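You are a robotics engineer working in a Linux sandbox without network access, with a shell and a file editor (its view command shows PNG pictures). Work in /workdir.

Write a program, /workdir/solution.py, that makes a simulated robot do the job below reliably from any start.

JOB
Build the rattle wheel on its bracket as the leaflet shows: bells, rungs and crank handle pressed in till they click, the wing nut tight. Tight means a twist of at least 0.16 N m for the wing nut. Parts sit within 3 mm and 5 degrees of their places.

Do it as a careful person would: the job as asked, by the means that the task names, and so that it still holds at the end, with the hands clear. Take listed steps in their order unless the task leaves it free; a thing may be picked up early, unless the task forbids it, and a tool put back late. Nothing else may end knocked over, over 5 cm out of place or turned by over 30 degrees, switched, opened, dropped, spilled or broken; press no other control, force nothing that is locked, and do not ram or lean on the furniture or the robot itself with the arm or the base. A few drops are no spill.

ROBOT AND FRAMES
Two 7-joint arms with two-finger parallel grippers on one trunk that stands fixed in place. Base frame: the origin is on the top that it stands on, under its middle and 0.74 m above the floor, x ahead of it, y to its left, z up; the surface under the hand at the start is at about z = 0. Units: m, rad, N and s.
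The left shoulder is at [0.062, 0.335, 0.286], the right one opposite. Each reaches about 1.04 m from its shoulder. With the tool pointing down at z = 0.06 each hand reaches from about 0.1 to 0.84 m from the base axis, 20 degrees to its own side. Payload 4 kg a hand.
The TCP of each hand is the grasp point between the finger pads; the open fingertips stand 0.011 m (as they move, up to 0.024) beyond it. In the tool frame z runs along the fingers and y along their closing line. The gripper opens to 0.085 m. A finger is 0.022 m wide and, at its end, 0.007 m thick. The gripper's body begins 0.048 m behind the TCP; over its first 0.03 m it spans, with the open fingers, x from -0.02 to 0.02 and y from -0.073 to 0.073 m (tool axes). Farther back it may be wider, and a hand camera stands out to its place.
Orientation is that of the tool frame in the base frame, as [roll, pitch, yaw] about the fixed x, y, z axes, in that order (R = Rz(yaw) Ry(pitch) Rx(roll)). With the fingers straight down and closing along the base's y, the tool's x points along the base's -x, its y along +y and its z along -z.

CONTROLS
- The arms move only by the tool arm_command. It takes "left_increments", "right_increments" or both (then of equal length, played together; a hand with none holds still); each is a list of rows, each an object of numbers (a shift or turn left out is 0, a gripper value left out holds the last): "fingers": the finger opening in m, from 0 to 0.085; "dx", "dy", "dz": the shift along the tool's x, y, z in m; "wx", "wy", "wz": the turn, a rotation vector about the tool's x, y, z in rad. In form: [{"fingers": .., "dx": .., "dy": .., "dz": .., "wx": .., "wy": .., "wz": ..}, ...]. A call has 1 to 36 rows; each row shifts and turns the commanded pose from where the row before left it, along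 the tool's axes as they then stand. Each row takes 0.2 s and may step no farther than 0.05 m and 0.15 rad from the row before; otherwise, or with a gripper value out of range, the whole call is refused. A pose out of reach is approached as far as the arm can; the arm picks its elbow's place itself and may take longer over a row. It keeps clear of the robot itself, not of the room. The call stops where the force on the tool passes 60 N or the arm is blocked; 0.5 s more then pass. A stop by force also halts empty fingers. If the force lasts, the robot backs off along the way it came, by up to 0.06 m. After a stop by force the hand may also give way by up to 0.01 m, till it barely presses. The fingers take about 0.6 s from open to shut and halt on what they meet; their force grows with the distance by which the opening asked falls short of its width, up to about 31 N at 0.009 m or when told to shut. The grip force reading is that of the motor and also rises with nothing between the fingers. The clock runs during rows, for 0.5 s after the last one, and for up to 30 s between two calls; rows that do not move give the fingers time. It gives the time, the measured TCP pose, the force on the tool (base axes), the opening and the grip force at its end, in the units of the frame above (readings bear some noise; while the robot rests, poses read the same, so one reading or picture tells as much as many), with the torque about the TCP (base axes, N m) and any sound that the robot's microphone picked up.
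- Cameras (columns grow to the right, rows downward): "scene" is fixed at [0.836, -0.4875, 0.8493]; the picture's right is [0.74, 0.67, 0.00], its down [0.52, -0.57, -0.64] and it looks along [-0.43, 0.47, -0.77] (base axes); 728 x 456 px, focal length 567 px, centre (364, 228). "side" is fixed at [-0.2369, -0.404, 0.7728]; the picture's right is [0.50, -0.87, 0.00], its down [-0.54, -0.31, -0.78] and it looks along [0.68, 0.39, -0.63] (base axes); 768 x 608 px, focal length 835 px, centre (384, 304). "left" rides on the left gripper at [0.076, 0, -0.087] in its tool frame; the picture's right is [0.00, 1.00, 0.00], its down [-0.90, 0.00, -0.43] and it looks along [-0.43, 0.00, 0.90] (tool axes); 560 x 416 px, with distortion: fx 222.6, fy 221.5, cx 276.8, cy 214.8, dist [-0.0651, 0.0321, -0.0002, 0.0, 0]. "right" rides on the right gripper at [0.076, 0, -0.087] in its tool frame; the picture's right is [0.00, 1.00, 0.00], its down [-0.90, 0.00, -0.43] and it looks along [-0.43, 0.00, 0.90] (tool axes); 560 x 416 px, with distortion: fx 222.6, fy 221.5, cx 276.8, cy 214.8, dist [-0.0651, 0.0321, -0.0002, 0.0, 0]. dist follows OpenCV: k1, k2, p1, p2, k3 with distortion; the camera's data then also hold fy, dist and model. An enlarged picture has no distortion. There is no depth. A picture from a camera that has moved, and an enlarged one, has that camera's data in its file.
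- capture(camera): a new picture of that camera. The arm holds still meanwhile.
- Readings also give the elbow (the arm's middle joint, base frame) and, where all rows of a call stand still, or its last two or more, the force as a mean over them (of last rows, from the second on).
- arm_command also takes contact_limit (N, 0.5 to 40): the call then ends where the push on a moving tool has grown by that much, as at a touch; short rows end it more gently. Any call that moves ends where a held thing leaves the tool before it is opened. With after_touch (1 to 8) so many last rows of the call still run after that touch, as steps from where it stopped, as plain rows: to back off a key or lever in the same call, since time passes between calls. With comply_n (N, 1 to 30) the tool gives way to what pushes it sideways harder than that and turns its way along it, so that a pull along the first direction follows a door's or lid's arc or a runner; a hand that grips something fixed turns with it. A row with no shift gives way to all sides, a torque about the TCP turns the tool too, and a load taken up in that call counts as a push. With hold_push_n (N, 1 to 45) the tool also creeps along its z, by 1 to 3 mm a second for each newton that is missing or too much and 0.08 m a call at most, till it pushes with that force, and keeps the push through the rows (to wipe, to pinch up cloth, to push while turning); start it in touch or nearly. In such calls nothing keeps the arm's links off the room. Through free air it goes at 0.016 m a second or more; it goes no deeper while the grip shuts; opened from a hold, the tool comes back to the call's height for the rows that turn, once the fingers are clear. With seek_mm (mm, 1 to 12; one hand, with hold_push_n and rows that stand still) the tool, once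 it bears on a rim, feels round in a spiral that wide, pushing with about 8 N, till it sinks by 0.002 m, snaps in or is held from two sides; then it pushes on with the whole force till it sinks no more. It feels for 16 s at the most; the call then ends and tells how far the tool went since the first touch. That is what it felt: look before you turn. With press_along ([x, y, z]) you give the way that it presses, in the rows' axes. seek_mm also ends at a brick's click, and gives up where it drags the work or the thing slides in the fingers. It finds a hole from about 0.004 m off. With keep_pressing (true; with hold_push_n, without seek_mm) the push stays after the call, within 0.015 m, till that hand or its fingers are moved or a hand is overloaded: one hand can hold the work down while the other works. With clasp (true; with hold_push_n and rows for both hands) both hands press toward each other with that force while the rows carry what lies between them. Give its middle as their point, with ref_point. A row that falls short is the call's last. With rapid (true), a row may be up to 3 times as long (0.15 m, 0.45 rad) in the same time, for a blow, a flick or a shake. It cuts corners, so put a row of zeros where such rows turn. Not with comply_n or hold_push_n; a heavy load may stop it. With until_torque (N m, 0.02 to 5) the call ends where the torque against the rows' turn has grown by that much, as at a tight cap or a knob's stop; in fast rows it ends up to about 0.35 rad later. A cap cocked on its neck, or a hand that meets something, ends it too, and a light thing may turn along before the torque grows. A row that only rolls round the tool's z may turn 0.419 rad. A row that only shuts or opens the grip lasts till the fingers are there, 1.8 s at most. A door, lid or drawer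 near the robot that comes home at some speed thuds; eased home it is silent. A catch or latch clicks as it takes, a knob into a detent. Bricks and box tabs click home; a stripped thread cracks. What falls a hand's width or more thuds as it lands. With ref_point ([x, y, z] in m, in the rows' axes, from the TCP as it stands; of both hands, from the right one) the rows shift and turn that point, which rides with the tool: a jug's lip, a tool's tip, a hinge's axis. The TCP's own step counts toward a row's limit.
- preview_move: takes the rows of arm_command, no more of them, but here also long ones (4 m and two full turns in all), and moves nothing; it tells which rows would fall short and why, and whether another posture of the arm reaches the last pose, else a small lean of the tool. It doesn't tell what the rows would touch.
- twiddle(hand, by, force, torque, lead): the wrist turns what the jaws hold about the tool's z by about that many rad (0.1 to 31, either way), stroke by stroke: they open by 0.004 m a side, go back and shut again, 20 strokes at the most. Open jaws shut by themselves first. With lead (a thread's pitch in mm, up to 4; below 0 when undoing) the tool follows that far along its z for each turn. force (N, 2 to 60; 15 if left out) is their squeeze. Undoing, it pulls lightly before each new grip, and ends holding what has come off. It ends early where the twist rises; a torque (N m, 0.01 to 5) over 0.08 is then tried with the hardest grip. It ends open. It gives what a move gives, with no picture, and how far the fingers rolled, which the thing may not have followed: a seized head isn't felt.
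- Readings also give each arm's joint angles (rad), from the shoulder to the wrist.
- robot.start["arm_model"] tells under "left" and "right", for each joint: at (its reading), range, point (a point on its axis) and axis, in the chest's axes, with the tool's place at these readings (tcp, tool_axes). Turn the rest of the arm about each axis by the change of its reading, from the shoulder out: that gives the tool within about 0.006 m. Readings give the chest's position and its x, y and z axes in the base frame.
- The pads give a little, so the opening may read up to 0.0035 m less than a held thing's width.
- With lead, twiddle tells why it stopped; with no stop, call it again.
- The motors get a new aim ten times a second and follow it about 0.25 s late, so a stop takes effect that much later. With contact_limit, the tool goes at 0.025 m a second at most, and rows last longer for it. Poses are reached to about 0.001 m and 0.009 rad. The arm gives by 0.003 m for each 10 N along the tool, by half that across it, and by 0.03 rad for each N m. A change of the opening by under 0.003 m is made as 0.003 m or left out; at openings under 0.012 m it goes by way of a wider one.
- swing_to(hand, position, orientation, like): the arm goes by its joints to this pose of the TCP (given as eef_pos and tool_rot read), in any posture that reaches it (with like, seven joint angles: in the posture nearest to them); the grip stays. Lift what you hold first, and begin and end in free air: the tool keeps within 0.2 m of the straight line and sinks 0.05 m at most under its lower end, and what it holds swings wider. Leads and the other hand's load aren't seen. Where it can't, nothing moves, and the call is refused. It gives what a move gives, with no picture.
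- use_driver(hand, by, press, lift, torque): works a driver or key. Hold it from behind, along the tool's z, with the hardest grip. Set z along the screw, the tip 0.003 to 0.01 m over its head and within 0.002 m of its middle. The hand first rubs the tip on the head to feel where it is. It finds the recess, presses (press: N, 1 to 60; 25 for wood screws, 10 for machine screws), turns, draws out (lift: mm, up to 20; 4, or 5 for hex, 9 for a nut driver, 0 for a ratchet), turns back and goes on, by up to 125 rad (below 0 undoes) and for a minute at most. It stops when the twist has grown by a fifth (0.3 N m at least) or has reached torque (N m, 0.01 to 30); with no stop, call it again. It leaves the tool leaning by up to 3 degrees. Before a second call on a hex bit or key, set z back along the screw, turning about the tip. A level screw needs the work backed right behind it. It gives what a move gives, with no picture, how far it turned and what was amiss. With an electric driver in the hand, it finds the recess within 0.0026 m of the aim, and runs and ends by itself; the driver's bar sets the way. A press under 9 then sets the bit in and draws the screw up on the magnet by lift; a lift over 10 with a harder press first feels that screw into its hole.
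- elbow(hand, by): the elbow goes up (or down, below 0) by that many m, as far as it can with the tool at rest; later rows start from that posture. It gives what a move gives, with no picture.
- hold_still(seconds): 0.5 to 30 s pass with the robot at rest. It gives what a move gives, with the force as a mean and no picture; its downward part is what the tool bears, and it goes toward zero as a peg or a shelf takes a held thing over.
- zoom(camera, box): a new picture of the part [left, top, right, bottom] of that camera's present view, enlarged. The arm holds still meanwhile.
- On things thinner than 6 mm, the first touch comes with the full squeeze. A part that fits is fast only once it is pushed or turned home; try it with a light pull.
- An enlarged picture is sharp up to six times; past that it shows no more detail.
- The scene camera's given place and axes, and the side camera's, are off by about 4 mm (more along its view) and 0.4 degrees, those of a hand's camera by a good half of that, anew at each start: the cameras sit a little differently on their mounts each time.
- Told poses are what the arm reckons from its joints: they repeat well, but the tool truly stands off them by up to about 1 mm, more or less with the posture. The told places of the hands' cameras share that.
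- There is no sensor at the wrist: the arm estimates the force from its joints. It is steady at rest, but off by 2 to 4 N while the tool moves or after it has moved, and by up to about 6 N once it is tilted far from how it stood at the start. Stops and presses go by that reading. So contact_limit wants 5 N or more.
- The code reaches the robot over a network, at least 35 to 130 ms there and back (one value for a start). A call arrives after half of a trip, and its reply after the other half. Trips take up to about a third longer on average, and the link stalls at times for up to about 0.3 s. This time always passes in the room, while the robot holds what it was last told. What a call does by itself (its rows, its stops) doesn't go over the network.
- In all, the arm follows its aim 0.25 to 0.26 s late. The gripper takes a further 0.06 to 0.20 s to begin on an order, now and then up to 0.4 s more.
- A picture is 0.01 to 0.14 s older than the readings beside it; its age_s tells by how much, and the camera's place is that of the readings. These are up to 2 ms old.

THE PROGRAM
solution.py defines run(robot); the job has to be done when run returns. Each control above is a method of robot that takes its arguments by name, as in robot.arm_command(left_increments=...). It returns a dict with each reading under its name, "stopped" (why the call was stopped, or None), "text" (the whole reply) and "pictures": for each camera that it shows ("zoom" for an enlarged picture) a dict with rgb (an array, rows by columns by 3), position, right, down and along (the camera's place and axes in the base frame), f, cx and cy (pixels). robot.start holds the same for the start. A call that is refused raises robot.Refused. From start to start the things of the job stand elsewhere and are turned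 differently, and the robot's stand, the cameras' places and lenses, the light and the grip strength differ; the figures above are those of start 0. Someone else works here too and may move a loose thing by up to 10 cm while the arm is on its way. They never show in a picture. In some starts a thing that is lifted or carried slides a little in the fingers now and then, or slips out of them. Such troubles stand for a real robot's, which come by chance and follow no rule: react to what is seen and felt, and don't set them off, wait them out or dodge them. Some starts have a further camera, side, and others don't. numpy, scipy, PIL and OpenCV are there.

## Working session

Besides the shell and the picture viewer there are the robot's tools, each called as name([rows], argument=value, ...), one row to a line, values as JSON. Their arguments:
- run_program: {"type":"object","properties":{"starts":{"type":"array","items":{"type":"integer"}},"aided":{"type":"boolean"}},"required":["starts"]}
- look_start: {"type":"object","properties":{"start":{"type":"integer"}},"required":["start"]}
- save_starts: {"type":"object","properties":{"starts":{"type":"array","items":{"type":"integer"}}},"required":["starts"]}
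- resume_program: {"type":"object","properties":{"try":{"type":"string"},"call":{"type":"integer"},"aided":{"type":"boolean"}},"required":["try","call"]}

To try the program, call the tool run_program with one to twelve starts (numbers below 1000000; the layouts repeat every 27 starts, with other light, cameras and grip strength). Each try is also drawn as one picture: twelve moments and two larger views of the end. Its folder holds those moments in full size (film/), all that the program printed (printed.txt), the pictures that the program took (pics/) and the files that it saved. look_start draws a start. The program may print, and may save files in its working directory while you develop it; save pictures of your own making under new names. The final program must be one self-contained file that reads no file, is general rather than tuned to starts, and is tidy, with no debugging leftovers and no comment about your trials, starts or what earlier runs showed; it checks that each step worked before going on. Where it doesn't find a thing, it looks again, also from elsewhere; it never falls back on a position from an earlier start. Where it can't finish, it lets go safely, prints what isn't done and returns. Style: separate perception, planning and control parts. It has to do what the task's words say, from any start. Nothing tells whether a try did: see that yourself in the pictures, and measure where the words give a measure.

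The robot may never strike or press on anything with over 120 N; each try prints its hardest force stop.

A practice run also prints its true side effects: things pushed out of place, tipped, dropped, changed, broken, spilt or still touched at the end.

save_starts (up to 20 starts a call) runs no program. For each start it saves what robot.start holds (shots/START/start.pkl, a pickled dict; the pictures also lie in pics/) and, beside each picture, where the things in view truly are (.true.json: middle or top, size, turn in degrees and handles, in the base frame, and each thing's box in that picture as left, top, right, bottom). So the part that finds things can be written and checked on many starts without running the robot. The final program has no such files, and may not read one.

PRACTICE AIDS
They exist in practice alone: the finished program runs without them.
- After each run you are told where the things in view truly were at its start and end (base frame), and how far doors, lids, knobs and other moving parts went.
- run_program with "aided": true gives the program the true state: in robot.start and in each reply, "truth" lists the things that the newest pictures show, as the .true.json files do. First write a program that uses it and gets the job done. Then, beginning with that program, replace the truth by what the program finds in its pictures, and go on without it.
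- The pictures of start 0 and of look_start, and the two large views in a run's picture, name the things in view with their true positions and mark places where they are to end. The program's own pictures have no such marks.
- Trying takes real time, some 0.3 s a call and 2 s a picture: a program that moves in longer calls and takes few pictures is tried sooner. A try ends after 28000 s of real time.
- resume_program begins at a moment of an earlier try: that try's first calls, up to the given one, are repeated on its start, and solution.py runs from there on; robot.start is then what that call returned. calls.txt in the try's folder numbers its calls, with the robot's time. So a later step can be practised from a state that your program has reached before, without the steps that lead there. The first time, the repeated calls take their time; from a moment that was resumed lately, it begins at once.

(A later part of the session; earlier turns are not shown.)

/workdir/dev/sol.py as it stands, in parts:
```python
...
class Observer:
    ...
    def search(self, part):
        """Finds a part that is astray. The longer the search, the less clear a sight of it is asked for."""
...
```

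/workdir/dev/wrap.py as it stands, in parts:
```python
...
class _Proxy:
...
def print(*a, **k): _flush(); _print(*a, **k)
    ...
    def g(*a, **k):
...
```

run_program(starts=[68,88,85,91,83,86], aided=true)

```text
start 68: the program ran to its end; ended at 250 s after 157 calls; force stops 0; side effects: none; picture: runs/046_start68/film.png
truly, at the start (base frame, m): axle spacer middle [0.577, 0.025, 0.027], turned 95.0 degrees; hub disc middle [0.84, 0.07, 0.029], turned -97.0 degrees; cover disc middle [0.932, -0.098, 0.013], turned -51.0 degrees; nylon washer middle [0.527, 0.021, 0.029], turned 95.0 degrees; spool rung middle [0.585, -0.075, 0.037], turned 95.0 degrees; spool rung middle [0.589, -0.125, 0.037], turned 95.0 degrees; spool rung middle [0.535, -0.079, 0.037], turned 95.0 degrees; spool rung middle [0.539, -0.129, 0.037], turned 95.0 degrees; spool rung middle [0.485, -0.083, 0.037], turned 95.0 degrees; spool rung middle [0.49, -0.133, 0.037], turned 95.0 degrees; brass bell middle [0.581, -0.025, 0.034], turned 95.0 degrees; brass bell middle [0.531, -0.029, 0.034], turned 95.0 degrees; crank handle middle [0.481, -0.033, 0.035], turned 95.0 degrees; wing nut middle [0.477, 0.017, 0.03], turned -95.0 degrees; checked napkin middle [0.29, 0.08, 0.001], its own corners [[0.438, 0.23, 0.002], [0.14, 0.23, 0.0], [0.14, -0.07, 0.0], [0.44, -0.07, 0.0]], 100% lying open
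truly, at the end (base frame, m): axle spacer middle [0.7, -0.014, 0.023], turned 73.0 degrees; hub disc middle [0.7, -0.015, 0.059], turned -13.0 degrees; cover disc middle [0.932, -0.098, 0.013], turned -51.0 degrees; nylon washer middle [0.527, 0.021, 0.029], turned 95.0 degrees; spool rung middle [0.585, -0.075, 0.037], turned 95.0 degrees; spool rung middle [0.589, -0.125, 0.037], turned 95.0 degrees; spool rung middle [0.535, -0.079, 0.037], turned 95.0 degrees; spool rung middle [0.539, -0.129, 0.037], turned 95.0 degrees; spool rung middle [0.485, -0.083, 0.037], turned 95.0 degrees; spool rung middle [0.49, -0.133, 0.037], turned 95.0 degrees; brass bell middle [0.725, -0.007, 0.057], turned 149.0 degrees; brass bell middle [0.531, -0.029, 0.034], turned 95.0 degrees; crank handle middle [0.481, -0.033, 0.035], turned 95.0 degrees; wing nut middle [0.477, 0.017, 0.03], turned -95.0 degrees
: stopped in row 2 (right hand): the arm was blocked; the commanded pose is now the measured one
bell 1 pressed in: the bell did not click
Stopped: bell 1 pressed in: it failed 5 times. Not done: bell 1 pressed in, bell 2 pressed in, rung 1 pressed in, rung 2 pressed in, rung 3 pressed in, rung 4 p

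['== done hub disc on the axle call 53 left 14 t 109.3 real 142']

start 88: the program ran to its end; ended at 876 s after 551 calls; force stops 0; side effects: none; picture: runs/046_start88/film.png
truly, at the start (base frame, m): axle spacer middle [0.624, 0.142, 0.027], turned 79.0 degrees; hub disc middle [0.82, 0.061, 0.029], turned -22.0 degrees; cover disc middle [0.82, -0.117, 0.013], turned 101.0 degrees; nylon washer middle [0.575, 0.152, 0.029], turned 79.0 degrees; spool rung middle [0.605, 0.044, 0.037], turned 79.0 degrees; spool rung middle [0.595, -0.005, 0.037], turned 79.0 degrees; spool rung middle [0.556, 0.054, 0.037], turned 79.0 degrees; spool rung middle [0.546, 0.005, 0.037], turned 79.0 degrees; spool rung middle [0.507, 0.064, 0.037], turned 79.0 degrees; spool rung middle [0.497, 0.015, 0.037], turned 79.0 degrees; brass bell middle [0.614, 0.093, 0.034], turned 79.0 degrees; brass bell middle [0.565, 0.103, 0.034], turned 79.0 degrees; crank handle middle [0.516, 0.113, 0.035], turned 79.0 degrees; wing nut middle [0.526, 0.162, 0.03], turned -111.0 degrees; checked napkin middle [0.29, 0.08, 0.001], its own corners [[0.439, 0.23, 0.002], [0.14, 0.23, 0.0], [0.14, -0.07, 0.0], [0.44, -0.07, 0.0]], 100% lying open; parts holder middle [0.561, 0.079, 0.016], turned 169.0 degrees
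truly, at the end (base frame, m): axle spacer middle [0.7, -0.015, 0.023], turned 17.0 degrees; hub disc middle [0.7, -0.015, 0.059], turned -179.0 degrees; cover disc middle [0.7, -0.015, 0.101], turned -178.0 degrees; nylon washer middle [0.7, -0.015, 0.117], turned 46.0 degrees; spool rung middle [0.656, -0.015, 0.066], turned 93.0 degrees; spool rung middle [0.679, -0.053, 0.066], turned 148.0 degrees; spool rung middle [0.723, -0.052, 0.066], turned 152.0 degrees; spool rung middle [0.721, 0.024, 0.066], turned 149.0 degrees; spool rung middle [0.744, -0.014, 0.066], turned 108.0 degrees; spool rung middle [0.677, 0.023, 0.066], turned 77.0 degrees; brass bell middle [0.722, -0.001, 0.056], turned -122.0 degrees; brass bell middle [0.678, -0.028, 0.056], turned 139.0 degrees; crank handle middle [0.663, -0.038, 0.113], turned 40.0 degrees; wing nut middle [0.7, -0.015, 0.13], turned -120.0 degrees
cwd /workdir/runs/046_start88
INJECT hub disc 0.27
hub disc on the axle: the hub disc slipped out of the fingers
INJECT bell 0.56
bell 2 pressed in: the bell slipped out of the fingers
INJECT rung 0.45
rung 6 pressed in: the rung slipped out of the fingers

['== done wheel left as shown call 550 left 0 t 871.1 real 945']

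start 85: the program ran to its end; ended at 1080 s after 311 calls; force stops 0; side effects: none; picture: runs/046_start85/film.png
truly, at the start (base frame, m): axle spacer middle [0.608, 0.027, 0.027], turned 96.0 degrees; hub disc middle [0.808, 0.091, 0.029], turned -88.0 degrees; cover disc middle [0.883, -0.093, 0.013], turned 153.0 degrees; nylon washer middle [0.558, 0.022, 0.029], turned 96.0 degrees; spool rung middle [0.617, -0.073, 0.037], turned 96.0 degrees; spool rung middle [0.622, -0.123, 0.037], turned 96.0 degrees; spool rung middle [0.568, -0.078, 0.037], turned 96.0 degrees; spool rung middle [0.572, -0.128, 0.037], turned 96.0 degrees; spool rung middle [0.518, -0.083, 0.037], turned 96.0 degrees; spool rung middle [0.523, -0.133, 0.037], turned 96.0 degrees; brass bell middle [0.612, -0.023, 0.034], turned 96.0 degrees; brass bell middle [0.563, -0.028, 0.034], turned 96.0 degrees; crank handle middle [0.513, -0.033, 0.035], turned 96.0 degrees; wing nut middle [0.508, 0.017, 0.03], turned -94.0 degrees; checked napkin middle [0.29, 0.08, 0.001], its own corners [[0.439, 0.23, 0.002], [0.14, 0.23, 0.0], [0.14, -0.07, 0.0], [0.44, -0.07, 0.0]], 100% lying open
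truly, at the end (base frame, m): axle spacer middle [0.7, -0.015, 0.023], turned 46.0 degrees; hub disc middle [0.7, -0.015, 0.059], turned 176.0 degrees; cover disc middle [0.883, -0.093, 0.013], turned 153.0 degrees; nylon washer middle [0.558, 0.022, 0.029], turned 96.0 degrees; spool rung middle [0.617, -0.073, 0.037], turned 96.0 degrees; spool rung middle [0.622, -0.123, 0.037], turned 96.0 degrees; spool rung middle [0.567, -0.078, 0.037], turned 96.0 degrees; spool rung middle [0.572, -0.128, 0.037], turned 96.0 degrees; spool rung middle [0.518, -0.083, 0.037], turned 96.0 degrees; spool rung middle [0.523, -0.133, 0.037], turned 96.0 degrees; brass bell middle [0.654, -0.033, 0.009], turned 6.0 degrees; brass bell middle [0.563, -0.028, 0.034], turned 96.0 degrees; crank handle middle [0.513, -0.033, 0.035], turned 96.0 degrees; wing nut middle [0.508, 0.017, 0.03], turned -94.0 degrees
NO SIDE CAMERA
finding the things: the holder did not show clearly
INJECT bell 0.38
bell 1 pressed in: the bell slipped out of the fingers
Stopped: the bell is lost. Not done: bell 1 pressed in, bell 2 pressed in, rung 1 pressed in, rung 2 pressed in, rung 3 pressed in, rung 4 pressed in, rung 5 pr

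['== done hub disc on the axle call 70 left 14 t 151.2 real 194']

start 91: the program ran to its end; ended at 1073 s after 587 calls; force stops 0; side effects: none; picture: runs/046_start91/film.png
truly, at the start (base frame, m): axle spacer middle [0.571, -0.372, 0.027], turned 34.0 degrees; hub disc middle [0.768, -0.34, 0.029], turned -156.0 degrees; cover disc middle [0.686, -0.548, 0.013], turned -60.0 degrees; nylon washer middle [0.542, -0.33, 0.029], turned 34.0 degrees; spool rung middle [0.488, -0.428, 0.037], turned 34.0 degrees; spool rung middle [0.447, -0.456, 0.037], turned 34.0 degrees; spool rung middle [0.46, -0.387, 0.037], turned 34.0 degrees; spool rung middle [0.418, -0.415, 0.037], turned 34.0 degrees; spool rung middle [0.432, -0.345, 0.037], turned 34.0 degrees; spool rung middle [0.39, -0.373, 0.037], turned 34.0 degrees; brass bell middle [0.529, -0.4, 0.034], turned 34.0 degrees; brass bell middle [0.501, -0.358, 0.034], turned 34.0 degrees; crank handle middle [0.473, -0.317, 0.035], turned 34.0 degrees; wing nut middle [0.514, -0.289, 0.03], turned -156.0 degrees; rattle wheel leaflet middle [0.391, -0.692, 0.133], turned 139.0 degrees; checked napkin middle [0.367, -0.113, 0.001], its own corners [[0.579, -0.112, 0.002], [0.368, 0.099, 0.0], [0.155, -0.113, 0.0], [0.368, -0.325, 0.0]], 100% lying open
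truly, at the end (base frame, m): axle spacer middle [0.591, -0.47, 0.023], turned -109.0 degrees; hub disc middle [0.591, -0.47, 0.059], turned -44.0 degrees; cover disc middle [0.591, -0.47, 0.101], turned 135.0 degrees; nylon washer middle [0.591, -0.47, 0.117], turned 55.0 degrees; spool rung middle [0.623, -0.501, 0.066], turned -133.0 degrees; spool rung middle [0.602, -0.428, 0.066], turned 163.0 degrees; spool rung middle [0.549, -0.483, 0.066], turned 167.0 degrees; spool rung middle [0.58, -0.513, 0.066], turned 167.0 degrees; spool rung middle [0.559, -0.44, 0.066], turned 107.0 degrees; spool rung middle [0.633, -0.458, 0.066], turned 149.0 degrees; brass bell middle [0.616, -0.477, 0.056], turned 161.0 degrees; brass bell middle [0.566, -0.464, 0.056], turned 168.0 degrees; crank handle middle [0.548, -0.459, 0.113], turned -14.0 degrees; wing nut middle [0.59, -0.47, 0.13], turned -88.0 degrees; rattle wheel leaflet middle [0.391, -0.692, 0.133], turned 139.0 degrees
ot show clearly
INJECT spacer 0.85
spacer on the axle: the spacer slipped out of the fingers
INJECT rung 0.54
rung 1 pressed in: the rung slipped out of the fingers
INJECT wing nut 0.79
wing nut tight: the wing nut slipped out of the fingers
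wing nut tight: the fingers did not close on the wing nut

['== done wheel left as shown call 586 left 0 t 1069.4 real 1252']

start 83: the program ran to its end; ended at 1898 s after 687 calls; force stops 0; side effects: none; picture: runs/046_start83/film.png
truly, at the start (base frame, m): axle spacer middle [0.494, -0.121, 0.027], turned -96.0 degrees; hub disc middle [0.26, -0.124, 0.029], turned -57.0 degrees; cover disc middle [0.211, 0.036, 0.013], turned 93.0 degrees; nylon washer middle [0.544, -0.126, 0.029], turned -96.0 degrees; spool rung middle [0.505, -0.022, 0.037], turned -96.0 degrees; spool rung middle [0.51, 0.028, 0.037], turned -96.0 degrees; spool rung middle [0.554, -0.027, 0.037], turned -96.0 degrees; spool rung middle [0.56, 0.023, 0.037], turned -96.0 degrees; spool rung middle [0.604, -0.032, 0.037], turned -96.0 degrees; spool rung middle [0.609, 0.017, 0.037], turned -96.0 degrees; brass bell middle [0.499, -0.071, 0.034], turned -96.0 degrees; brass bell middle [0.549, -0.077, 0.034], turned -96.0 degrees; crank handle middle [0.599, -0.082, 0.035], turned -96.0 degrees; wing nut middle [0.594, -0.132, 0.03], turned 74.0 degrees; rattle wheel leaflet middle [0.462, 0.324, 0.133], turned -3.0 degrees; parts holder middle [0.552, -0.052, 0.016], turned -6.0 degrees
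truly, at the end (base frame, m): axle spacer middle [0.4, 0.015, 0.023], turned -85.0 degrees; hub disc middle [0.4, 0.015, 0.059], turned -85.0 degrees; cover disc middle [0.211, 0.036, 0.013], turned 93.0 degrees; nylon washer middle [0.548, -0.128, 0.029], turned -95.0 degrees; spool rung middle [0.364, -0.01, 0.066], turned -84.0 degrees; spool rung middle [0.436, 0.041, 0.066], turned -131.0 degrees; spool rung middle [0.558, -0.029, 0.037], turned -95.0 degrees; spool rung middle [0.47, -0.113, 0.006], turned -5.0 degrees; spool rung middle [0.608, -0.033, 0.037], turned -95.0 degrees; spool rung middle [0.612, 0.017, 0.037], turned -95.0 degrees; brass bell middle [0.385, 0.036, 0.056], turned 147.0 degrees; brass bell middle [0.415, -0.006, 0.056], turned -50.0 degrees; crank handle middle [0.602, -0.083, 0.035], turned -95.0 degrees; wing nut middle [0.599, -0.132, 0.03], turned 75.0 degrees; rattle wheel leaflet middle [0.462, 0.324, 0.133], turned -3.0 degrees
ung
rung 3 pressed in: no way to get at the rung
rung 3 pressed in: no way to get at the rung
rung 3 pressed in: no way to get at the rung
Stopped: rung 3 pressed in: it failed 5 times. Not done: rung 3 pressed in, rung 4 pressed in, rung 5 pressed in, rung 6 pressed in, cover disc on the rungs, wh

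['== done rung 2 pressed in call 175 left 10 t 273.0 real 334']

start 86: the program ran to its end; ended at 1138 s after 576 calls; force stops 0; side effects: none; picture: runs/046_start86/film.png
truly, at the start (base frame, m): axle spacer middle [0.532, -0.207, 0.027], turned -65.0 degrees; hub disc middle [0.321, -0.188, 0.029], turned -6.0 degrees; cover disc middle [0.286, 0.055, 0.013], turned 105.0 degrees; nylon washer middle [0.577, -0.187, 0.029], turned -65.0 degrees; spool rung middle [0.49, -0.116, 0.037], turned -65.0 degrees; spool rung middle [0.469, -0.071, 0.037], turned -65.0 degrees; spool rung middle [0.536, -0.096, 0.037], turned -65.0 degrees; spool rung middle [0.515, -0.05, 0.037], turned -65.0 degrees; spool rung middle [0.581, -0.075, 0.037], turned -65.0 degrees; spool rung middle [0.56, -0.029, 0.037], turned -65.0 degrees; brass bell middle [0.511, -0.162, 0.034], turned -65.0 degrees; brass bell middle [0.556, -0.141, 0.034], turned -65.0 degrees; crank handle middle [0.602, -0.12, 0.035], turned -65.0 degrees; wing nut middle [0.623, -0.166, 0.03], turned 105.0 degrees; parts holder middle [0.546, -0.118, 0.016], turned 25.0 degrees; rattle wheel leaflet middle [0.505, 0.325, 0.133], turned -2.0 degrees
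truly, at the end (base frame, m): axle spacer middle [0.4, 0.015, 0.023], turned -53.0 degrees; hub disc middle [0.4, 0.015, 0.059], turned 163.0 degrees; cover disc middle [0.4, 0.015, 0.111], turned -22.0 degrees; nylon washer middle [0.447, 0.009, 0.003], turned 128.0 degrees; spool rung middle [0.39, 0.058, 0.066], turned 11.0 degrees; spool rung middle [0.432, 0.045, 0.066], turned 100.0 degrees; spool rung middle [0.368, -0.015, 0.066], turned 149.0 degrees; spool rung middle [0.41, -0.028, 0.066], turned 136.0 degrees; spool rung middle [0.442, 0.002, 0.066], turned 103.0 degrees; spool rung middle [0.358, 0.028, 0.066], turned 107.0 degrees; brass bell middle [0.425, 0.021, 0.056], turned 70.0 degrees; brass bell middle [0.375, 0.009, 0.056], turned 57.0 degrees; crank handle middle [0.602, -0.12, 0.035], turned -65.0 degrees; wing nut middle [0.623, -0.166, 0.03], turned 105.0 degrees; rattle wheel leaflet middle [0.506, 0.314, 0.133], turned -2.0 degrees
e on the washer
washer on the axle: no way to get at the washer
washer on the axle: no way to get at the washer
washer on the axle: no way to get at the washer
Stopped: washer on the axle: it failed 5 times. Not done: washer on the axle, wing nut tight, crank handle pressed in, wheel left as shown.

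['== done wheel turned as shown call 394 left 4 t 594.5 real 723']
```

```bash
cd /workdir; W=200 dev/lg 046_start68 53 115
```

```text
  #54 114s r (628.8 -84.6 236.5 h103 t12.2) n13  F[-2.3, 0.7, 0.0] Tz-0.15 g85.2 q7 1.75  
    locate holder pic[22] (533.3 -53.8 -0.4 y-175.2 l0.0) sup 0.81 n352 d[-0.   0.1  0.   0.   0.   0.2]
    locate cover disc pic[22] (932.0 -97.4 0.0 y38.9 l0.0) sup 0.89 n140 d[ 3.4 -3.2  0.   0.   0.  -0.1]
    fit hub disc pic[23] (700.2 -14.0 29.6 y104.1 l0.0) sup 0.94 n568 d[ 0.3 -0.3  0.6  0.   0.  -0. ]
    plan_transfer cost 2.97 right pick (581.2 -25.7 56.3 h95 t10.0) place (706.8 -40.1 78.3 h104 t10.0) w20 1.3s
  #57 118s r (581.4 -33.1 100.0 h95 t10.1) n6  F[-1.4, 0.5, 1.0] Tz0.05 g31.6 q7 1.65  
    locate bell pic[24] (581.1 -25.0 19.6 y-175.4 l0.0) sup 0.88 n180 d[0.  0.3 0.  0.  0.  0. ]
  #59 119s r (581.6 -30.3 81.9 h95 t10.1) n3  F[-2.1, -0.2, 1.2] Tz-0.06 g31.6 q7 1.66  
  #60 121s r (581.1 -25.4 56.1 h95 t10.2) n6 contact=8 F[-1.9, 0.1, 1.7] Tz0.06 g31.6 q7 1.67  
  #61 122s r (581.0 -25.3 56.3 h95 t9.7) n1  F[-1.6, 0.3, 0.8] Tz0.04 g20.0 q7 1.67  
    fit bell pic[25] (580.9 -25.9 19.6 y-175.4 l0.0) sup 0.74 n217 d[0.2 0.9 0.  0.  0.  0. ]
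      in hand, expected (581.0 -24.9 19.6 y-175.4 l0.0)
      truth brass bell [581. -25.  34.] yaw 94.0 tilt 0
  #63 126s r (706.4 -39.4 97.2 h104 t9.5) n17  F[-1.6, -0.2, 0.7] Tz0.06 g20.0 q7 1.63  
    fit bell pic[26] (706.4 -40.1 60.8 y-166.1 l0.2) sup 0.82 n122 d[ 0.  -0.  -1.2  0.   0.   0. ] best of 8, first 0.80
    fit hub disc pic[27] (700.2 -13.9 29.8 y104.1 l0.0) sup 0.93 n455 d[ 0.4 -0.3  0.7  0.   0.  -0. ]
  #66 128s r (706.3 -39.4 90.3 h104 t9.7) n2  F[-2.4, 0.3, 0.6] Tz0.04 g20.0 q7 1.65  
  #67 129s r (706.9 -39.3 79.2 h104 t9.7) n4 contact=8 F[-3.2, -0.9, 5.0] Tz0.00 g20.0 q7 1.66  
  #68 130s r (707.2 -39.3 79.0 h104 t9.8) n2  F[-3.1, -0.8, 9.6] Tz0.01 g20.0 q7 1.66  
  #69 131s r (707.2 -39.1 78.8 h104 t9.8) n2  F[-2.7, -0.8, 12.2] Tz-0.02 g20.0 q7 1.67  
  #70 132s r (707.8 -38.9 78.7 h105 t9.8) n2  F[-3.4, -1.2, 14.6] Tz-0.01 g20.0 q7 1.67  
  #71 133s r (706.8 -39.3 78.7 h105 t10.0) n2  F[-2.0, 0.3, 15.2] Tz-0.04 g20.0 q7 1.67  
  #72 134s r (707.1 -39.1 78.9 h104 t9.7) n2  F[-3.1, -0.4, 5.5] Tz0.01 g20.0 q7 1.66  
  #73 136s r (707.2 -39.1 78.7 h104 t9.7) n1  F[-2.7, 0.0, 1.3] Tz-0.01 g32.4 q7 1.65  
  #74 137s r (706.6 -39.5 100.8 h104 t9.7) n4  F[-1.7, 0.4, 0.6] Tz0.00 g32.4 q7 1.64  
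  #75 142s r (700.0 -44.0 106.1 h39 t30.1) n24  F[-4.2, 0.5, 0.2] Tz-0.08 g0.0 q7 1.13  
      true wheel hub -64
    fit hub disc pic[28] (700.0 -14.8 29.6 y116.0 l0.0) sup 0.88 n412 d[-0.4  0.2  0.5  0.   0.   1.9] best of 5, first 0.65
  #77 146s r (706.7 -44.4 105.8 h55 t30.1) n13  F[-3.3, -0.2, -1.6] Tz-0.16 g0.0 q7 1.37  
    fit hub disc pic[29] (700.1 -14.6 29.4 y115.9 l0.0) sup 0.91 n402 d[-0.2 -0.   0.3  0.   0.  -0. ]
  #79 147s r (707.7 -44.1 101.0 h54 t30.1) n2  F[-3.4, -0.5, 0.7] Tz-0.17 g0.0 q7 1.37  
  #80 149s r (708.5 -43.9 97.0 h55 t30.4) n3 contact=8 F[-5.1, -1.5, 6.0] Tz-0.35 g0.0 q7 1.39  
  #81 150s r (708.5 -43.9 96.8 h54 t30.6) n2  F[-4.8, -2.1, 8.8] Tz-0.37 g0.0 q7 1.40  
  #82 151s r (708.5 -43.9 96.5 h54 t30.9) n2  F[-5.1, -0.9, 13.5] Tz-0.38 g0.0 q7 1.41  
  #83 152s r (709.0 -44.6 95.6 h54 t31.1) n2  F[-5.9, -1.2, 17.7] Tz-0.31 g0.0 q7 1.42  
  #84 153s r (709.4 -44.9 95.0 h54 t31.1) n2  F[-6.7, -1.7, 21.1] Tz-0.36 g0.0 q7 1.42  
  #85 154s r (709.8 -44.6 94.8 h54 t31.4) n2  F[-6.0, -2.3, 25.3] Tz-0.30 g0.0 q7 1.43  
  #86 155s r (709.5 -44.5 94.7 h54 t31.8) n2  F[-3.9, -2.9, 29.2] Tz-0.23 g0.0 q7 1.45  
  #87 156s r (709.5 -44.4 94.6 h54 t32.0) n2  F[-4.3, -3.4, 33.1] Tz-0.26 g0.0 q7 1.46  
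  #88 157s r (709.3 -44.6 94.7 h54 t32.3) n2  F[-4.8, -4.2, 36.2] Tz-0.26 g0.0 q7 1.48  
  #89 158s r (709.8 -44.3 93.1 h54 t32.6) n2  F[-3.8, -1.2, -0.2] Tz-0.21 g0.0 q7 1.49 stopped in row 2 (right hand): the arm was blocked; the commanded pose is now the measured one ['stops so far: 1'
bell 1 pressed in: the right arm was stopped: stopped in row 2 (right hand): the arm was blocked; the commanded pose is now the measured one
  #90 159s r (709.8 -44.3 93.3 h54 t32.5) n1  F[-3.9, -1.2, -0.5] Tz-0.21 g0.0 q7 1.48  ['stops so far: 1']
  #91 162s r (709.6 -44.3 138.5 h54 t32.5) n6 contact=20 F[-3.1, -1.2, -1.2] Tz-0.12 g0.0 q7 1.38  ['stops so far: 1']
  #92 164s r (707.0 -44.9 106.5 h55 t29.9) n10  F[-3.6, -0.5, 0.6] Tz-0.16 g0.0 q7 1.36  ['stops so far: 1']
      true wheel hub -44
    fit hub disc pic[30] (699.7 -14.3 29.4 y136.2 l0.0) sup 0.94 n428 d[0.2 0.1 0.3 0.  0.  5.3] best of 7, first 0.70
  #94 168s r (716.2 -38.9 105.5 h69 t30.1) n13  F[-3.2, -0.3, -0.3] Tz-0.15 g0.0 q7 1.52  ['stops so far: 1']
    fit hub disc pic[31] (699.7 -14.3 29.4 y136.2 l0.0) sup 0.91 n395 d[ 0.3  0.1  0.4  0.   0.  -0. ]
  #96 169s r (716.1 -39.9 101.7 h69 t30.1) n2  F[-4.6, 0.5, 0.4] Tz-0.30 g0.0 q7 1.53  ['stops so far: 1']
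  #97 171s r (717.1 -39.7 96.5 h69 t30.4) n3 contact=8 F[-4.1, -1.4, 5.4] Tz-0.19 g0.0 q7 1.54  ['stops so far: 1']
  #98 172s r (717.5 -39.5 96.2 h69 t30.6) n2  F[-3.7, -1.9, 10.4] Tz-0.12 g0.0 q7 1.55  ['stops so far: 1']
  #99 173s r (717.6 -39.6 96.1 h69 t30.8) n2  F[-3.5, -1.3, 14.3] Tz-0.12 g0.0 q7 1.55  ['stops so far: 1']
  #100 174s r (717.3 -40.2 95.6 h69 t30.9) n2  F[-4.7, -2.5, 17.8] Tz-0.20 g0.0 q7 1.56  ['stops so far: 1']
  #101 175s r (717.5 -41.0 94.8 h69 t31.0) n2  F[-5.2, -3.8, 20.8] Tz-0.15 g0.0 q7 1.57  ['stops so far: 1']
  #102 176s r (717.7 -40.6 94.7 h69 t31.2) n2  F[-5.2, -4.1, 23.9] Tz-0.19 g0.0 q7 1.58  ['stops so far: 1']
  #103 177s r (717.8 -39.9 94.6 h69 t31.4) n2  F[-4.6, -5.1, 28.4] Tz-0.13 g0.0 q7 1.58  ['stops so far: 1']
  #104 178s r (717.8 -40.0 94.5 h69 t31.7) n2  F[-3.6, -5.0, 32.6] Tz-0.12 g0.0 q7 1.59  ['stops so far: 1']
  #105 179s r (717.9 -40.0 94.4 h69 t32.0) n2  F[-4.8, -5.6, 37.1] Tz-0.10 g0.0 q7 1.60  ['stops so far: 1']
  #106 180s r (718.6 -40.2 93.8 h69 t32.3) n2  F[-2.7, -0.9, 1.0] Tz-0.11 g0.0 q7 1.61 stopped in row 2 (right hand): the arm was blocked; the commanded pose is now the measured one ['stops so far: 2'
bell 1 pressed in: the right arm was stopped: stopped in row 2 (right hand): the arm was blocked; the commanded pose is now the measured one
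  #107 181s r (718.3 -39.9 93.9 h69 t32.3) n1  F[-2.5, -0.9, 1.2] Tz-0.09 g0.0 q7 1.61  ['stops so far: 2']
  #108 183s r (718.6 -39.5 138.2 h69 t32.2) n6 contact=20 F[-3.5, -0.4, -0.5] Tz-0.32 g0.0 q7 1.53  ['stops so far: 2']
  #109 185s r (715.6 -38.9 105.0 h70 t30.2) n6  F[-2.9, -0.2, -0.1] Tz-0.15 g0.0 q7 1.52  ['stops so far: 2']
      true wheel hub -29
    fit hub disc pic[32] (699.6 -14.0 29.5 y150.8 l0.0) sup 0.89 n404 d[ 0.6 -0.1  0.5  0.   0.   4.6] best of 5, first 0.65
  #111 189s r (721.9 -34.0 106.2 h85 t29.6) n13  F[-3.3, 0.0, -0.7] Tz-0.13 g0.0 q7 1.62  ['stops so far: 2']
    fit hub disc pic[33] (699.6 -14.1 29.4 y150.8 l0.0) sup 0.89 n402 d[ 0.5 -0.1  0.4  0.   0.  -0. ]
  #113 190s r (721.4 -34.7 101.4 h85 t30.0) n2  F[-3.2, 0.1, 0.3] Tz-0.24 g0.0 q7 1.63  ['stops so far: 2']
  #114 192s r (722.9 -34.7 96.4 h85 t30.1) n3 contact=8 F[-4.2, -0.8, 6.6] Tz-0.26 g0.0 q7 1.64  ['stops so far: 2']
  #115 192s r (722.8 -34.7 96.2 h85 t30.3) n2  F[-4.0, -0.5, 9.3] Tz-0.31 g0.0 q7 1.65  ['stops so far: 2']
```

```bash
cd /workdir; grep -v '^  ' runs/046_start86/out.txt | cut -c1-140 | tail -32
```

```text
cwd /workdir/runs/046_start86
== done finding the things call 21 left 16 t 59.9 real 90
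== done spacer on the axle call 40 left 15 t 86.8 real 116
== done hub disc on the axle call 57 left 14 t 112.5 real 142
== done bell 1 pressed in call 88 left 13 t 151.4 real 186
== done bell 2 pressed in call 108 left 12 t 177.8 real 216
== done rung 1 pressed in call 133 left 11 t 206.3 real 247
INJECT rung 0.07
rung 2 pressed in: the rung slipped out of the fingers
== done rung 2 pressed in call 184 left 10 t 277.5 real 325
INJECT rung 0.54
rung 3 pressed in: the rung slipped out of the fingers
== done rung 3 pressed in call 253 left 9 t 410.4 real 476
INJECT rung 0.28
rung 4 pressed in: the rung slipped out of the fingers
== done rung 4 pressed in call 293 left 8 t 469.6 real 549
== done rung 5 pressed in call 313 left 7 t 493.6 real 579
== done rung 6 pressed in call 341 left 6 t 527.9 real 626
== done cover disc on the rungs call 375 left 5 t 565.3 real 676
== done wheel turned as shown call 394 left 4 t 594.5 real 723
washer on the axle: the washer slipped out of the fingers
washer on the axle: the fingers did not close on the washer
washer on the axle: no way to get at the washer
washer on the axle: no way to get at the washer
washer on the axle: no way to get at the washer
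Stopped: washer on the axle: it failed 5 times. Not done: washer on the axle, wing nut tight, crank handle pressed in, wheel left as shown.
```

```bash
cd /workdir; cat > tmp/t.py <<'EOF'
import re,glob
for f in sorted(glob.glob('runs/0[34][0-9]*/out.txt')):
    L=[l for l in open(f) if l.startswith('  #')]
    out=[]
    for i,l in enumerate(L):
        if re.search(r'heard.*(snap|click)',l) or 'blocked' in l:
            fz=[float(re.search(r'F\[(.*?)\]',x).group(1).split(',')[2]) for x in L[max(0,i-3):i+1]]
            t=re.search(r' t(-?[\d.]+)\)',l).group(1); g=float(re.search(r' g([\d.]+)',l).group(1))
            out.append('%s%.0f(t%.0f%s)'%('B' if 'blocked' in l else '',max(fz[:-1]),float(t),'h' if g>3 else ''))
    if out: print(f.split('/')[1],' '.join(out))
EOF
python3 tmp/t.py; W=170 dev/lg 046_start68 115 160 | grep -v "n2  F"
```

```text
030_start28 13(t10h) 21(t1) 7(t0h) 15(t0) 12(t0h) 12(t0h) 14(t1) 14(t1) 13(t0h)
030_start29 15(t-0) 25(t-1) 5(t0h) 19(t1) 13(t1h) 4(t-0h) 14(t1) 15(t0h) 7(t1h)
030_start31 16(t1) 25(t1) 20(t1) 14(t11h) 20(t21) 15(t11h) 8(t20h) 19(t22) 8(t0h)
030_start32 21(t1) 21(t0) 15(t1) 15(t1) 9(t0h) 14(t1) 8(t0) 12(t-0h) 13(t1)
030_start35 14(t-10h) 22(t0) 14(t1h) 6(t0h) 13(t1) 13(t1) 8(t0h) B5(t-6)
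030_start36 18(t1) 15(t0) 21(t1) 17(t0) 15(t1) 16(t0) 7(t0h) 13(t0) 15(t-1)
031_start27 14(t-1) 20(t-1) 6(t1h) 13(t0h) 7(t0h) 6(t-0h) 13(t1) 6(t0h)
031_start37 20(t1) 14(t0) 12(t0) 14(t1)
032_start30 24(t-1) 8(t-1h) 12(t0h) 14(t1) 9(t1h) 16(t1) 12(t0h) 17(t1) 14(t1h)
032_start33 15(t1) 24(t1) 14(t1) 5(t0h) 14(t1) 12(t0) 12(t1h) 12(t1) 15(t1h)
032_start35 12(t11h) 22(t1) 13(t1) 5(t-0h) 7(t0) 14(t0h) 6(t-0h) 14(t1) 14(t-1h)
032_start37 20(t1) 13(t0) 12(t1) 14(t1) 6(t0h) 11(t0h) 10(t0h) 14(t1) 14(t0)
032_start38 22(t1) 8(t-0h) 13(t1) 15(t0) 17(t1) 9(t0h) 22(t1) 11(t10h) 8(t0h)
032_start40 14(t1) 20(t1) 15(t1h) 9(t0h) 9(t1h) 6(t1h) 1(t0h) 13(t1) 8(t-0h)
033_start55 22(t1)
033_start58 20(t1) 16(t0) 2(t-0) 13(t11h) 6(t10h) 14(t21h) 15(t21h) 11(t21h) 14(t1)
033_start63 B0(t-22h)
033_start66 13(t1) 14(t-0h) 14(t1) 13(t0) 4(t0h) 14(t1) 14(t1) 4(t-0h) 5(t1h)
034_start55 13(t0)
037_start61 13(t11h)
039_start14 14(t1) 14(t1) 8(t-0h) 11(t10h) 10(t11h) 14(t21) 6(t20h) 15(t21h) 11(t0h)
039_start41 24(t1) 18(t1) 17(t1) 9(t10h) 14(t11) 13(t21) 12(t10h) 13(t20h)
044_start14 B-2(t69h)
046_start68 B36(t33) B37(t32) B36(t32) B36(t42)
046_start83 15(t0) 19(t1) 13(t1h) 13(t1h)
046_start86 21(t0) 13(t0h) 6(t0) 13(t1) 11(t1h) 5(t0h) 14(t-1h) 14(t1) B0(t55)
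046_start88 14(t10h) 13(t10h) 12(t11) 8(t10h) 21(t22) 11(t20h) 14(t11) 17(t21) 14(t1)
046_start91 18(t1) 17(t1) 12(t10h) 16(t1) 3(t1h) 13(t1h) 5(t-0h) 9(t0h) 11(t0h)
bell 1 pressed in: the right arm was stopped: stopped in row 2 (right hand): the arm was blocked; the commanded pose is now the measured one
  #124 202s r (723.4 -34.5 93.5 h85 t31.6) n1  F[-1.7, -0.9, -0.1] Tz-0.19 g0.0 q7 1.71  ['stops so far: 3']
  #125 204s r (723.8 -34.5 138.5 h85 t31.6) n6 contact=20 F[-3.6, -0.2, 0.6] Tz-0.34 g0.0 q7 1.65  ['stops so far: 3']
  #126 207s r (721.3 -34.7 105.4 h85 t29.9) n10  F[-3.5, -0.9, -0.8] Tz-0.21 g0.0 q7 1.62  ['stops so far: 3']
      true wheel hub -14
    fit hub disc pic[34] (699.5 -14.2 29.3 y166.1 l0.0) sup 0.90 n419 d[ 0.6 -0.   0.3  0.   0.   5.3] best of 5, first 0.66
  #128 211s r (724.3 -31.9 104.8 h86 t40.1) n13  F[-3.8, 0.7, -0.9] Tz-0.30 g0.0 q7 1.79  ['stops so far: 3']
    fit hub disc pic[35] (699.4 -14.1 29.4 y166.2 l0.0) sup 0.92 n320 d[ 0.6 -0.2  0.3  0.   0.   0.1]
  #131 213s r (724.8 -31.1 96.1 h86 t40.3) n3 contact=8 F[-3.6, 0.0, 6.2] Tz-0.25 g0.0 q7 1.81  ['stops so far: 3']
bell 1 pressed in: the right arm was stopped: stopped in row 2 (right hand): the arm was blocked; the commanded pose is now the measured one
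  #141 224s r (724.8 -31.0 93.3 h86 t42.0) n1  F[-4.5, 0.0, -1.1] Tz-0.40 g0.0 q7 1.88  ['stops so far: 4']
  #142 226s r (724.9 -31.3 138.8 h86 t42.0) n6 contact=20 F[-3.5, 0.2, -0.7] Tz-0.26 g0.0 q7 1.81  ['stops so far: 4']
  #143 229s r (723.9 -32.8 106.1 h85 t39.9) n9  F[-2.8, -0.2, -0.3] Tz-0.20 g0.0 q7 1.79  ['stops so far: 4']
      true wheel hub 17
    fit hub disc pic[36] (700.1 -14.7 29.4 y136.8 l0.0) sup 0.91 n324 d[-0.3  0.2  0.4  0.   0.  -4.4] best of 10, first 0.67
  #145 233s r (716.7 -40.3 105.3 h69 t30.1) n14  F[-3.4, 0.2, 0.0] Tz-0.24 g0.0 q7 1.50  ['stops so far: 4']
    fit hub disc pic[37] (700.2 -14.8 29.3 y136.7 l0.0) sup 0.90 n402 d[-0.5  0.1  0.3  0.   0.  -0.1]
  #148 235s r (716.4 -40.3 91.5 h70 t30.1) n3 contact=8 F[-3.6, 0.1, -1.3] Tz-0.06 g0.0 q7 1.52  ['stops so far: 4']
  #151 238s r (716.4 -40.4 83.6 h70 t30.1) n1  F[-3.3, -0.4, -1.0] Tz-0.15 g0.0 q7 1.54  ['stops so far: 4']
  #152 239s r (716.4 -40.2 96.3 h70 t30.2) n3  F[-4.4, -0.2, -0.9] Tz-0.35 g0.0 q7 1.52  ['stops so far: 4']
bell 1 pressed in: the bell did not click
  #153 240s r (716.3 -40.2 95.8 h70 t30.1) n1  F[-4.3, -0.2, -0.8] Tz-0.34 g0.0 q7 1.52  ['stops so far: 4']
  #154 242s r (716.3 -39.7 141.0 h70 t30.1) n5 contact=20 F[-3.9, -0.2, -1.3] Tz-0.20 g0.0 q7 1.45  ['stops so far: 4']
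Stopped: bell 1 pressed in: it failed 5 times. Not done: bell 1 pressed in, bell 2 pressed in, rung 1 pressed in, rung 2 pressed in, rung 3 pressed in, rung 4 pressed in,
  #155 243s r (716.4 -39.8 141.1 h70 t30.2) n1  F[-4.0, -0.2, -1.4] Tz-0.21 g0.0 q7 1.45  ['stops so far: 4']
  #156 246s r (716.6 -40.4 186.2 h70 t30.1) n6 contact=20 F[-3.5, 0.2, -0.4] Tz-0.12 g0.0 q7 1.38  ['stops so far: 4']
  #157 250s r (330.4 -444.0 430.5 h100 t-0.2) n18  F[-1.0, 0.6, 1.8] Tz-0.05 g0.0 q7 2.09  ['stops so far: 4']
```

```bash
cd /workdir; W=170 dev/lg 046_start86 341 400
```

```text
  #341 528s r (357.8 6.4 132.9 h34 t0.1) n3  F[-0.9, -0.1, -0.4] Tz-0.12 g0.0 q7 -0.16  
== done rung 6 pressed in call 341 left 6 t 527.9 real 626
  #342 530s r (439.2 -90.6 236.3 h48 t12.0) n6  F[-3.0, 0.6, 0.3] Tz-0.13 g85.3 q7 0.41  
      true wheel hub 41
    locate holder pic[116] (546.5 -119.7 -0.3 y24.6 l0.0) sup 0.84 n212 d[-0.4 -0.8  0.   0.   0.   0.2]
    locate cover disc pic[116] (286.8 54.5 0.0 y15.2 l0.0) sup 0.94 n131 d[-0.9  0.2  0.   0.   0.  -0.1]
    fit hub disc pic[117] (401.2 14.7 29.9 y40.6 l0.0) sup 0.91 n1191 d[ 0.5 -0.4  0.5  0.   0.   0.4]
    plan_transfer cost 0.60 right pick (287.7 54.6 36.2 h15 t0.0) place (401.2 14.7 124.1 h41 t0.0) w28
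  #345 532s r (400.3 15.3 154.7 h60 t-0.0) n5  F[-1.5, -0.5, 0.8] Tz0.03 g85.3 q7 0.30  
    fit hub disc pic[118] (400.9 14.9 29.8 y40.5 l0.0) sup 0.89 n1059 d[ 0.5 -0.1  0.4  0.   0.  -0.1]
  #347 534s r (439.2 -90.5 237.1 h47 t11.9) n5  F[-1.4, -1.2, -0.1] Tz-0.18 g85.3 q7 0.41  
    locate holder pic[119] (546.6 -119.8 -0.3 y24.4 l0.0) sup 0.82 n212 d[-0.4 -1.   0.   0.   0.   0.1]
    locate cover disc pic[119] (287.0 55.1 0.0 y15.1 l0.0) sup 0.94 n129 d[-0.6  0.7  0.   0.   0.  -0.2]
    fit hub disc pic[120] (401.6 15.1 30.2 y40.4 l0.0) sup 0.90 n1194 d[ 1.1 -0.5  0.8  0.   0.  -0.1]
    plan_transfer cost 0.60 right pick (287.7 54.6 36.2 h15 t0.0) place (401.6 15.1 124.4 h40 t0.0) w28 1.2s
  #350 538s r (287.7 54.2 81.0 h15 t-0.2) n9  F[-0.7, 0.5, -0.2] Tz-0.07 g40.0 q7 -0.62  
    locate cover disc pic[121] (286.5 54.8 -0.7 y15.2 l0.0) sup 0.93 n392 d[-1.1  0.5 -0.7  0.   0.  -0. ]
    turn_to_pegs -> None
  #352 539s r (248.8 43.6 100.5 h15 t-0.2) n3  F[-2.1, -0.7, -0.9] Tz-0.25 g40.0 q7 -0.69  
    locate cover disc pic[122] (286.4 54.7 -0.6 y15.1 l0.0) sup 0.95 n411 d[-1.3  0.4 -0.6  0.   0.  -0.1]
    plan_transfer cost 0.61 right pick (286.4 54.7 35.6 h15 t0.0) place (401.6 15.1 124.4 h100 t0.0) w28
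  #354 541s r (286.5 54.2 80.0 h15 t-0.0) n3  F[-2.3, -0.1, -0.3] Tz-0.04 g40.0 q7 -0.62  
    locate cover disc pic[123] (286.2 54.5 -0.5 y135.2 l0.0) sup 0.94 n390 d[-0.   0.2  0.1  0.   0.   0. ]
    turn_to_pegs -> None
  #356 542s r (247.5 44.1 100.5 h15 t0.1) n3  F[-0.4, -0.2, -1.4] Tz-0.10 g40.0 q7 -0.70  
    locate cover disc pic[124] (286.4 55.0 -0.6 y135.2 l0.0) sup 0.95 n419 d[ 0.2 -0.2  0.   0.   0.   0.1]
  #358 544s r (286.3 54.7 61.6 h15 t-0.0) n5  F[-1.4, -0.6, -0.3] Tz-0.02 g40.0 q7 -0.62  
  #359 546s r (286.7 55.6 35.9 h16 t0.1) n6 contact=8 F[-1.7, 0.4, -0.5] Tz0.08 g40.0 q7 -0.60  
  #360 547s r (286.6 55.5 35.9 h16 t0.1) n1  F[-1.8, 0.4, -0.5] Tz0.08 g28.0 q7 -0.61  
    fit cover disc pic[125] (286.0 55.2 -0.6 y135.2 l0.0) sup 0.91 n355 d[ 0.1  0.3  0.   0.   0.  -0. ]
      in hand, expected (286.3 55.4 -0.6 y135.2 l0.0)
      truth cover disc [286.  55.  13.] yaw 105.0 tilt 0
  #362 552s r (400.5 15.4 173.4 h101 t0.2) n21  F[-1.0, -0.3, -1.8] Tz0.17 g28.0 q7 0.89  
    fit cover disc pic[126] (400.7 14.9 137.3 y-139.7 l0.1) sup 0.91 n356 d[-0.1 -0.1 -1.2  0.   0.   0. ] best of 8, first 0.89
  #364 554s r (400.5 15.4 173.1 h101 t0.2) n2  F[-1.0, -0.4, -1.9] Tz0.17 g28.0 q7 0.89  
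  #365 555s r (400.5 15.7 156.2 h101 t0.2) n7 contact=8 F[-1.0, 0.3, -1.7] Tz0.11 g28.0 q7 0.88 TOUCH6 
    fit cover disc pic[127] (400.7 15.0 120.2 y-139.7 l0.1) sup 0.84 n355 d[0.1 0.1 7.  0.  0.  0. ] best of 8, first 0.81
  #367 556s r (400.4 15.2 152.0 h101 t0.3) n1  F[-0.5, 1.1, -1.5] Tz0.11 g28.0 q7 0.88  
  #368 559s r (399.9 15.4 152.1 h101 t0.2) n8  F[0.5, 0.6, -0.8] Tz0.07 g28.0 q7 0.88  
  #369 560s r (400.1 15.1 139.1 h101 t0.2) n3 contact=8 F[-0.9, 0.9, -0.8] Tz0.05 g28.0 q7 0.88  
    fit cover disc pic[128] (400.3 14.4 103.1 y-139.6 l0.1) sup 0.84 n351 d[ 0.2  0.4  0.5  0.   0.  -0.1]
      in hand, expected (400.2 14.8 102.6 y-139.6 l0.1)
      truth cover disc [400.  15. 116.] yaw -169.0 tilt 2
  #371 561s r (400.1 15.1 138.8 h101 t0.2) n2  F[-0.8, 0.9, -1.0] Tz0.03 g28.0 q7 0.88  
  #372 562s r (400.4 15.2 123.7 h101 t0.2) n4 contact=8 F[-1.4, -0.3, 2.4] Tz0.03 g28.0 q7 0.87  
  #373 563s r (400.3 15.2 122.0 h101 t0.2) n1  F[-1.0, 0.4, -0.3] Tz-0.05 g40.8 q7 0.87  
  #374 565s r (400.5 13.9 167.3 h106 t-0.2) n6  F[-0.4, -0.7, -0.4] Tz-0.12 g41.3 q7 0.95  
      true wheel hub 40 cov -139
    fit cover disc pic[129] (400.9 14.7 87.6 y-139.6 l0.0) sup 0.94 n510 d[-0.3  0.3  0.2  0.   0.   0. ]
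== done cover disc on the rungs call 375 left 5 t 565.3 real 676
  #376 568s r (438.7 -89.8 236.7 h48 t12.2) n10  F[-1.3, -0.8, -0.5] Tz-0.11 g85.3 q7 0.36  
    locate holder pic[130] (546.3 -119.5 -0.3 y24.5 l0.0) sup 0.83 n212 d[-0.5 -0.5  0.   0.   0.   0.1]
    fit cover disc pic[131] (400.9 14.8 87.4 y-139.6 l0.0) sup 0.95 n553 d[-0.4  0.2  0.   0.   0.  -0. ]
  #379 570s r (400.4 15.2 167.1 h61 t0.0) n5  F[-1.7, -0.3, -1.1] Tz-0.10 g85.3 q7 0.26  
    fit cover disc pic[132] (400.8 14.4 87.5 y-139.6 l0.0) sup 0.94 n538 d[-0.   0.4  0.1  0.   0.   0. ]
  #381 574s r (400.5 15.0 138.8 h-30 t-0.2) n15  F[-0.7, 0.2, 0.0] Tz0.01 g40.5 q7 -1.09  
  #382 575s r (400.6 14.6 124.1 h-30 t-0.3) n2  F[-1.7, 0.5, -0.3] Tz0.05 g40.5 q7 -1.09  
  #383 577s r (400.7 14.5 124.3 h-30 t-0.3) n1  F[-1.7, 0.3, 0.0] Tz0.06 g26.7 q7 -1.09  
  #384 582s r (400.7 14.9 124.1 h138 t-0.3) n26  F[-0.2, -0.4, -0.5] Tz-0.09 g26.7 q7 1.34  
  #385 583s r (400.7 14.9 124.0 h138 t-0.3) n1  F[-0.3, -0.3, -0.8] Tz-0.09 g40.0 q7 1.34  
  #386 585s r (399.9 14.9 149.8 h138 t-0.4) n3  F[-1.7, 0.0, -0.2] Tz-0.16 g40.0 q7 1.36  
      true wheel hub 204 cov 25
    fit cover disc pic[133] (400.6 15.1 87.8 y25.2 l0.0) sup 0.94 n475 d[ 0.3  0.3  0.4  0.   0.  -4.1]
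  #388 589s r (400.1 15.1 139.2 h30 t-0.2) n17  F[-0.2, -0.6, 0.1] Tz0.07 g40.0 q7 -0.23  
  #389 590s r (400.4 15.3 124.1 h30 t-0.2) n2  F[-0.7, 0.0, -0.4] Tz0.14 g40.0 q7 -0.23  
  #390 591s r (400.4 15.2 124.1 h30 t-0.3) n1  F[-0.7, -0.1, -0.2] Tz0.09 g26.7 q7 -0.23  
  #391 592s r (400.4 15.1 124.1 h34 t-0.3) n2  F[-1.4, 0.1, -0.8] Tz-0.01 g26.7 q7 -0.17  
  #392 593s r (400.5 15.1 124.1 h34 t-0.3) n1  F[-1.3, 0.1, -0.9] Tz-0.02 g40.0 q7 -0.17  
  #393 594s r (400.4 15.3 149.1 h34 t-0.2) n3  F[-1.2, 0.1, -0.2] Tz-0.15 g40.0 q7 -0.18  
      true wheel hub 208 cov 29
    fit cover disc pic[134] (400.3 15.1 87.5 y29.0 l0.0) sup 0.94 n478 d[ 0.1  0.4  0.1  0.   0.  -0.2]
== done wheel turned as shown call 394 left 4 t 594.5 real 723
  #395 596s r (437.8 -90.6 237.0 h48 t12.1) n5  F[-1.6, -1.8, -0.7] Tz-0.11 g84.8 q7 0.34  
    locate holder pic[135] (546.3 -119.6 -0.3 y24.5 l0.0) sup 0.83 n212 d[-0.5 -0.7  0.   0.   0.   0.2]
    fit cover disc pic[136] (400.3 15.0 87.5 y29.1 l0.0) sup 0.95 n544 d[-0.   0.4  0.1  0.   0.   0.1]
    plan_transfer cost 0.98 right pick (577.5 -187.1 51.0 h39 t0.0) place (400.5 14.7 139.2 h90 t0.0) w24 0.7s
  #398 600s r (577.7 -187.4 96.3 h39 t0.3) n8  F[-1.2, 0.2, -0.4] Tz-0.03 g36.5 q7 0.48  
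    locate washer pic[137] (577.6 -187.2 25.7 y24.4 l0.0) sup 0.82 n292 d[ 0.  -0.2  0.   0.   0.   0. ]
  #400 601s r (577.6 -186.7 77.1 h39 t-0.2) n3  F[-0.8, -0.4, 0.3] Tz0.03 g36.5 q7 0.48  
```

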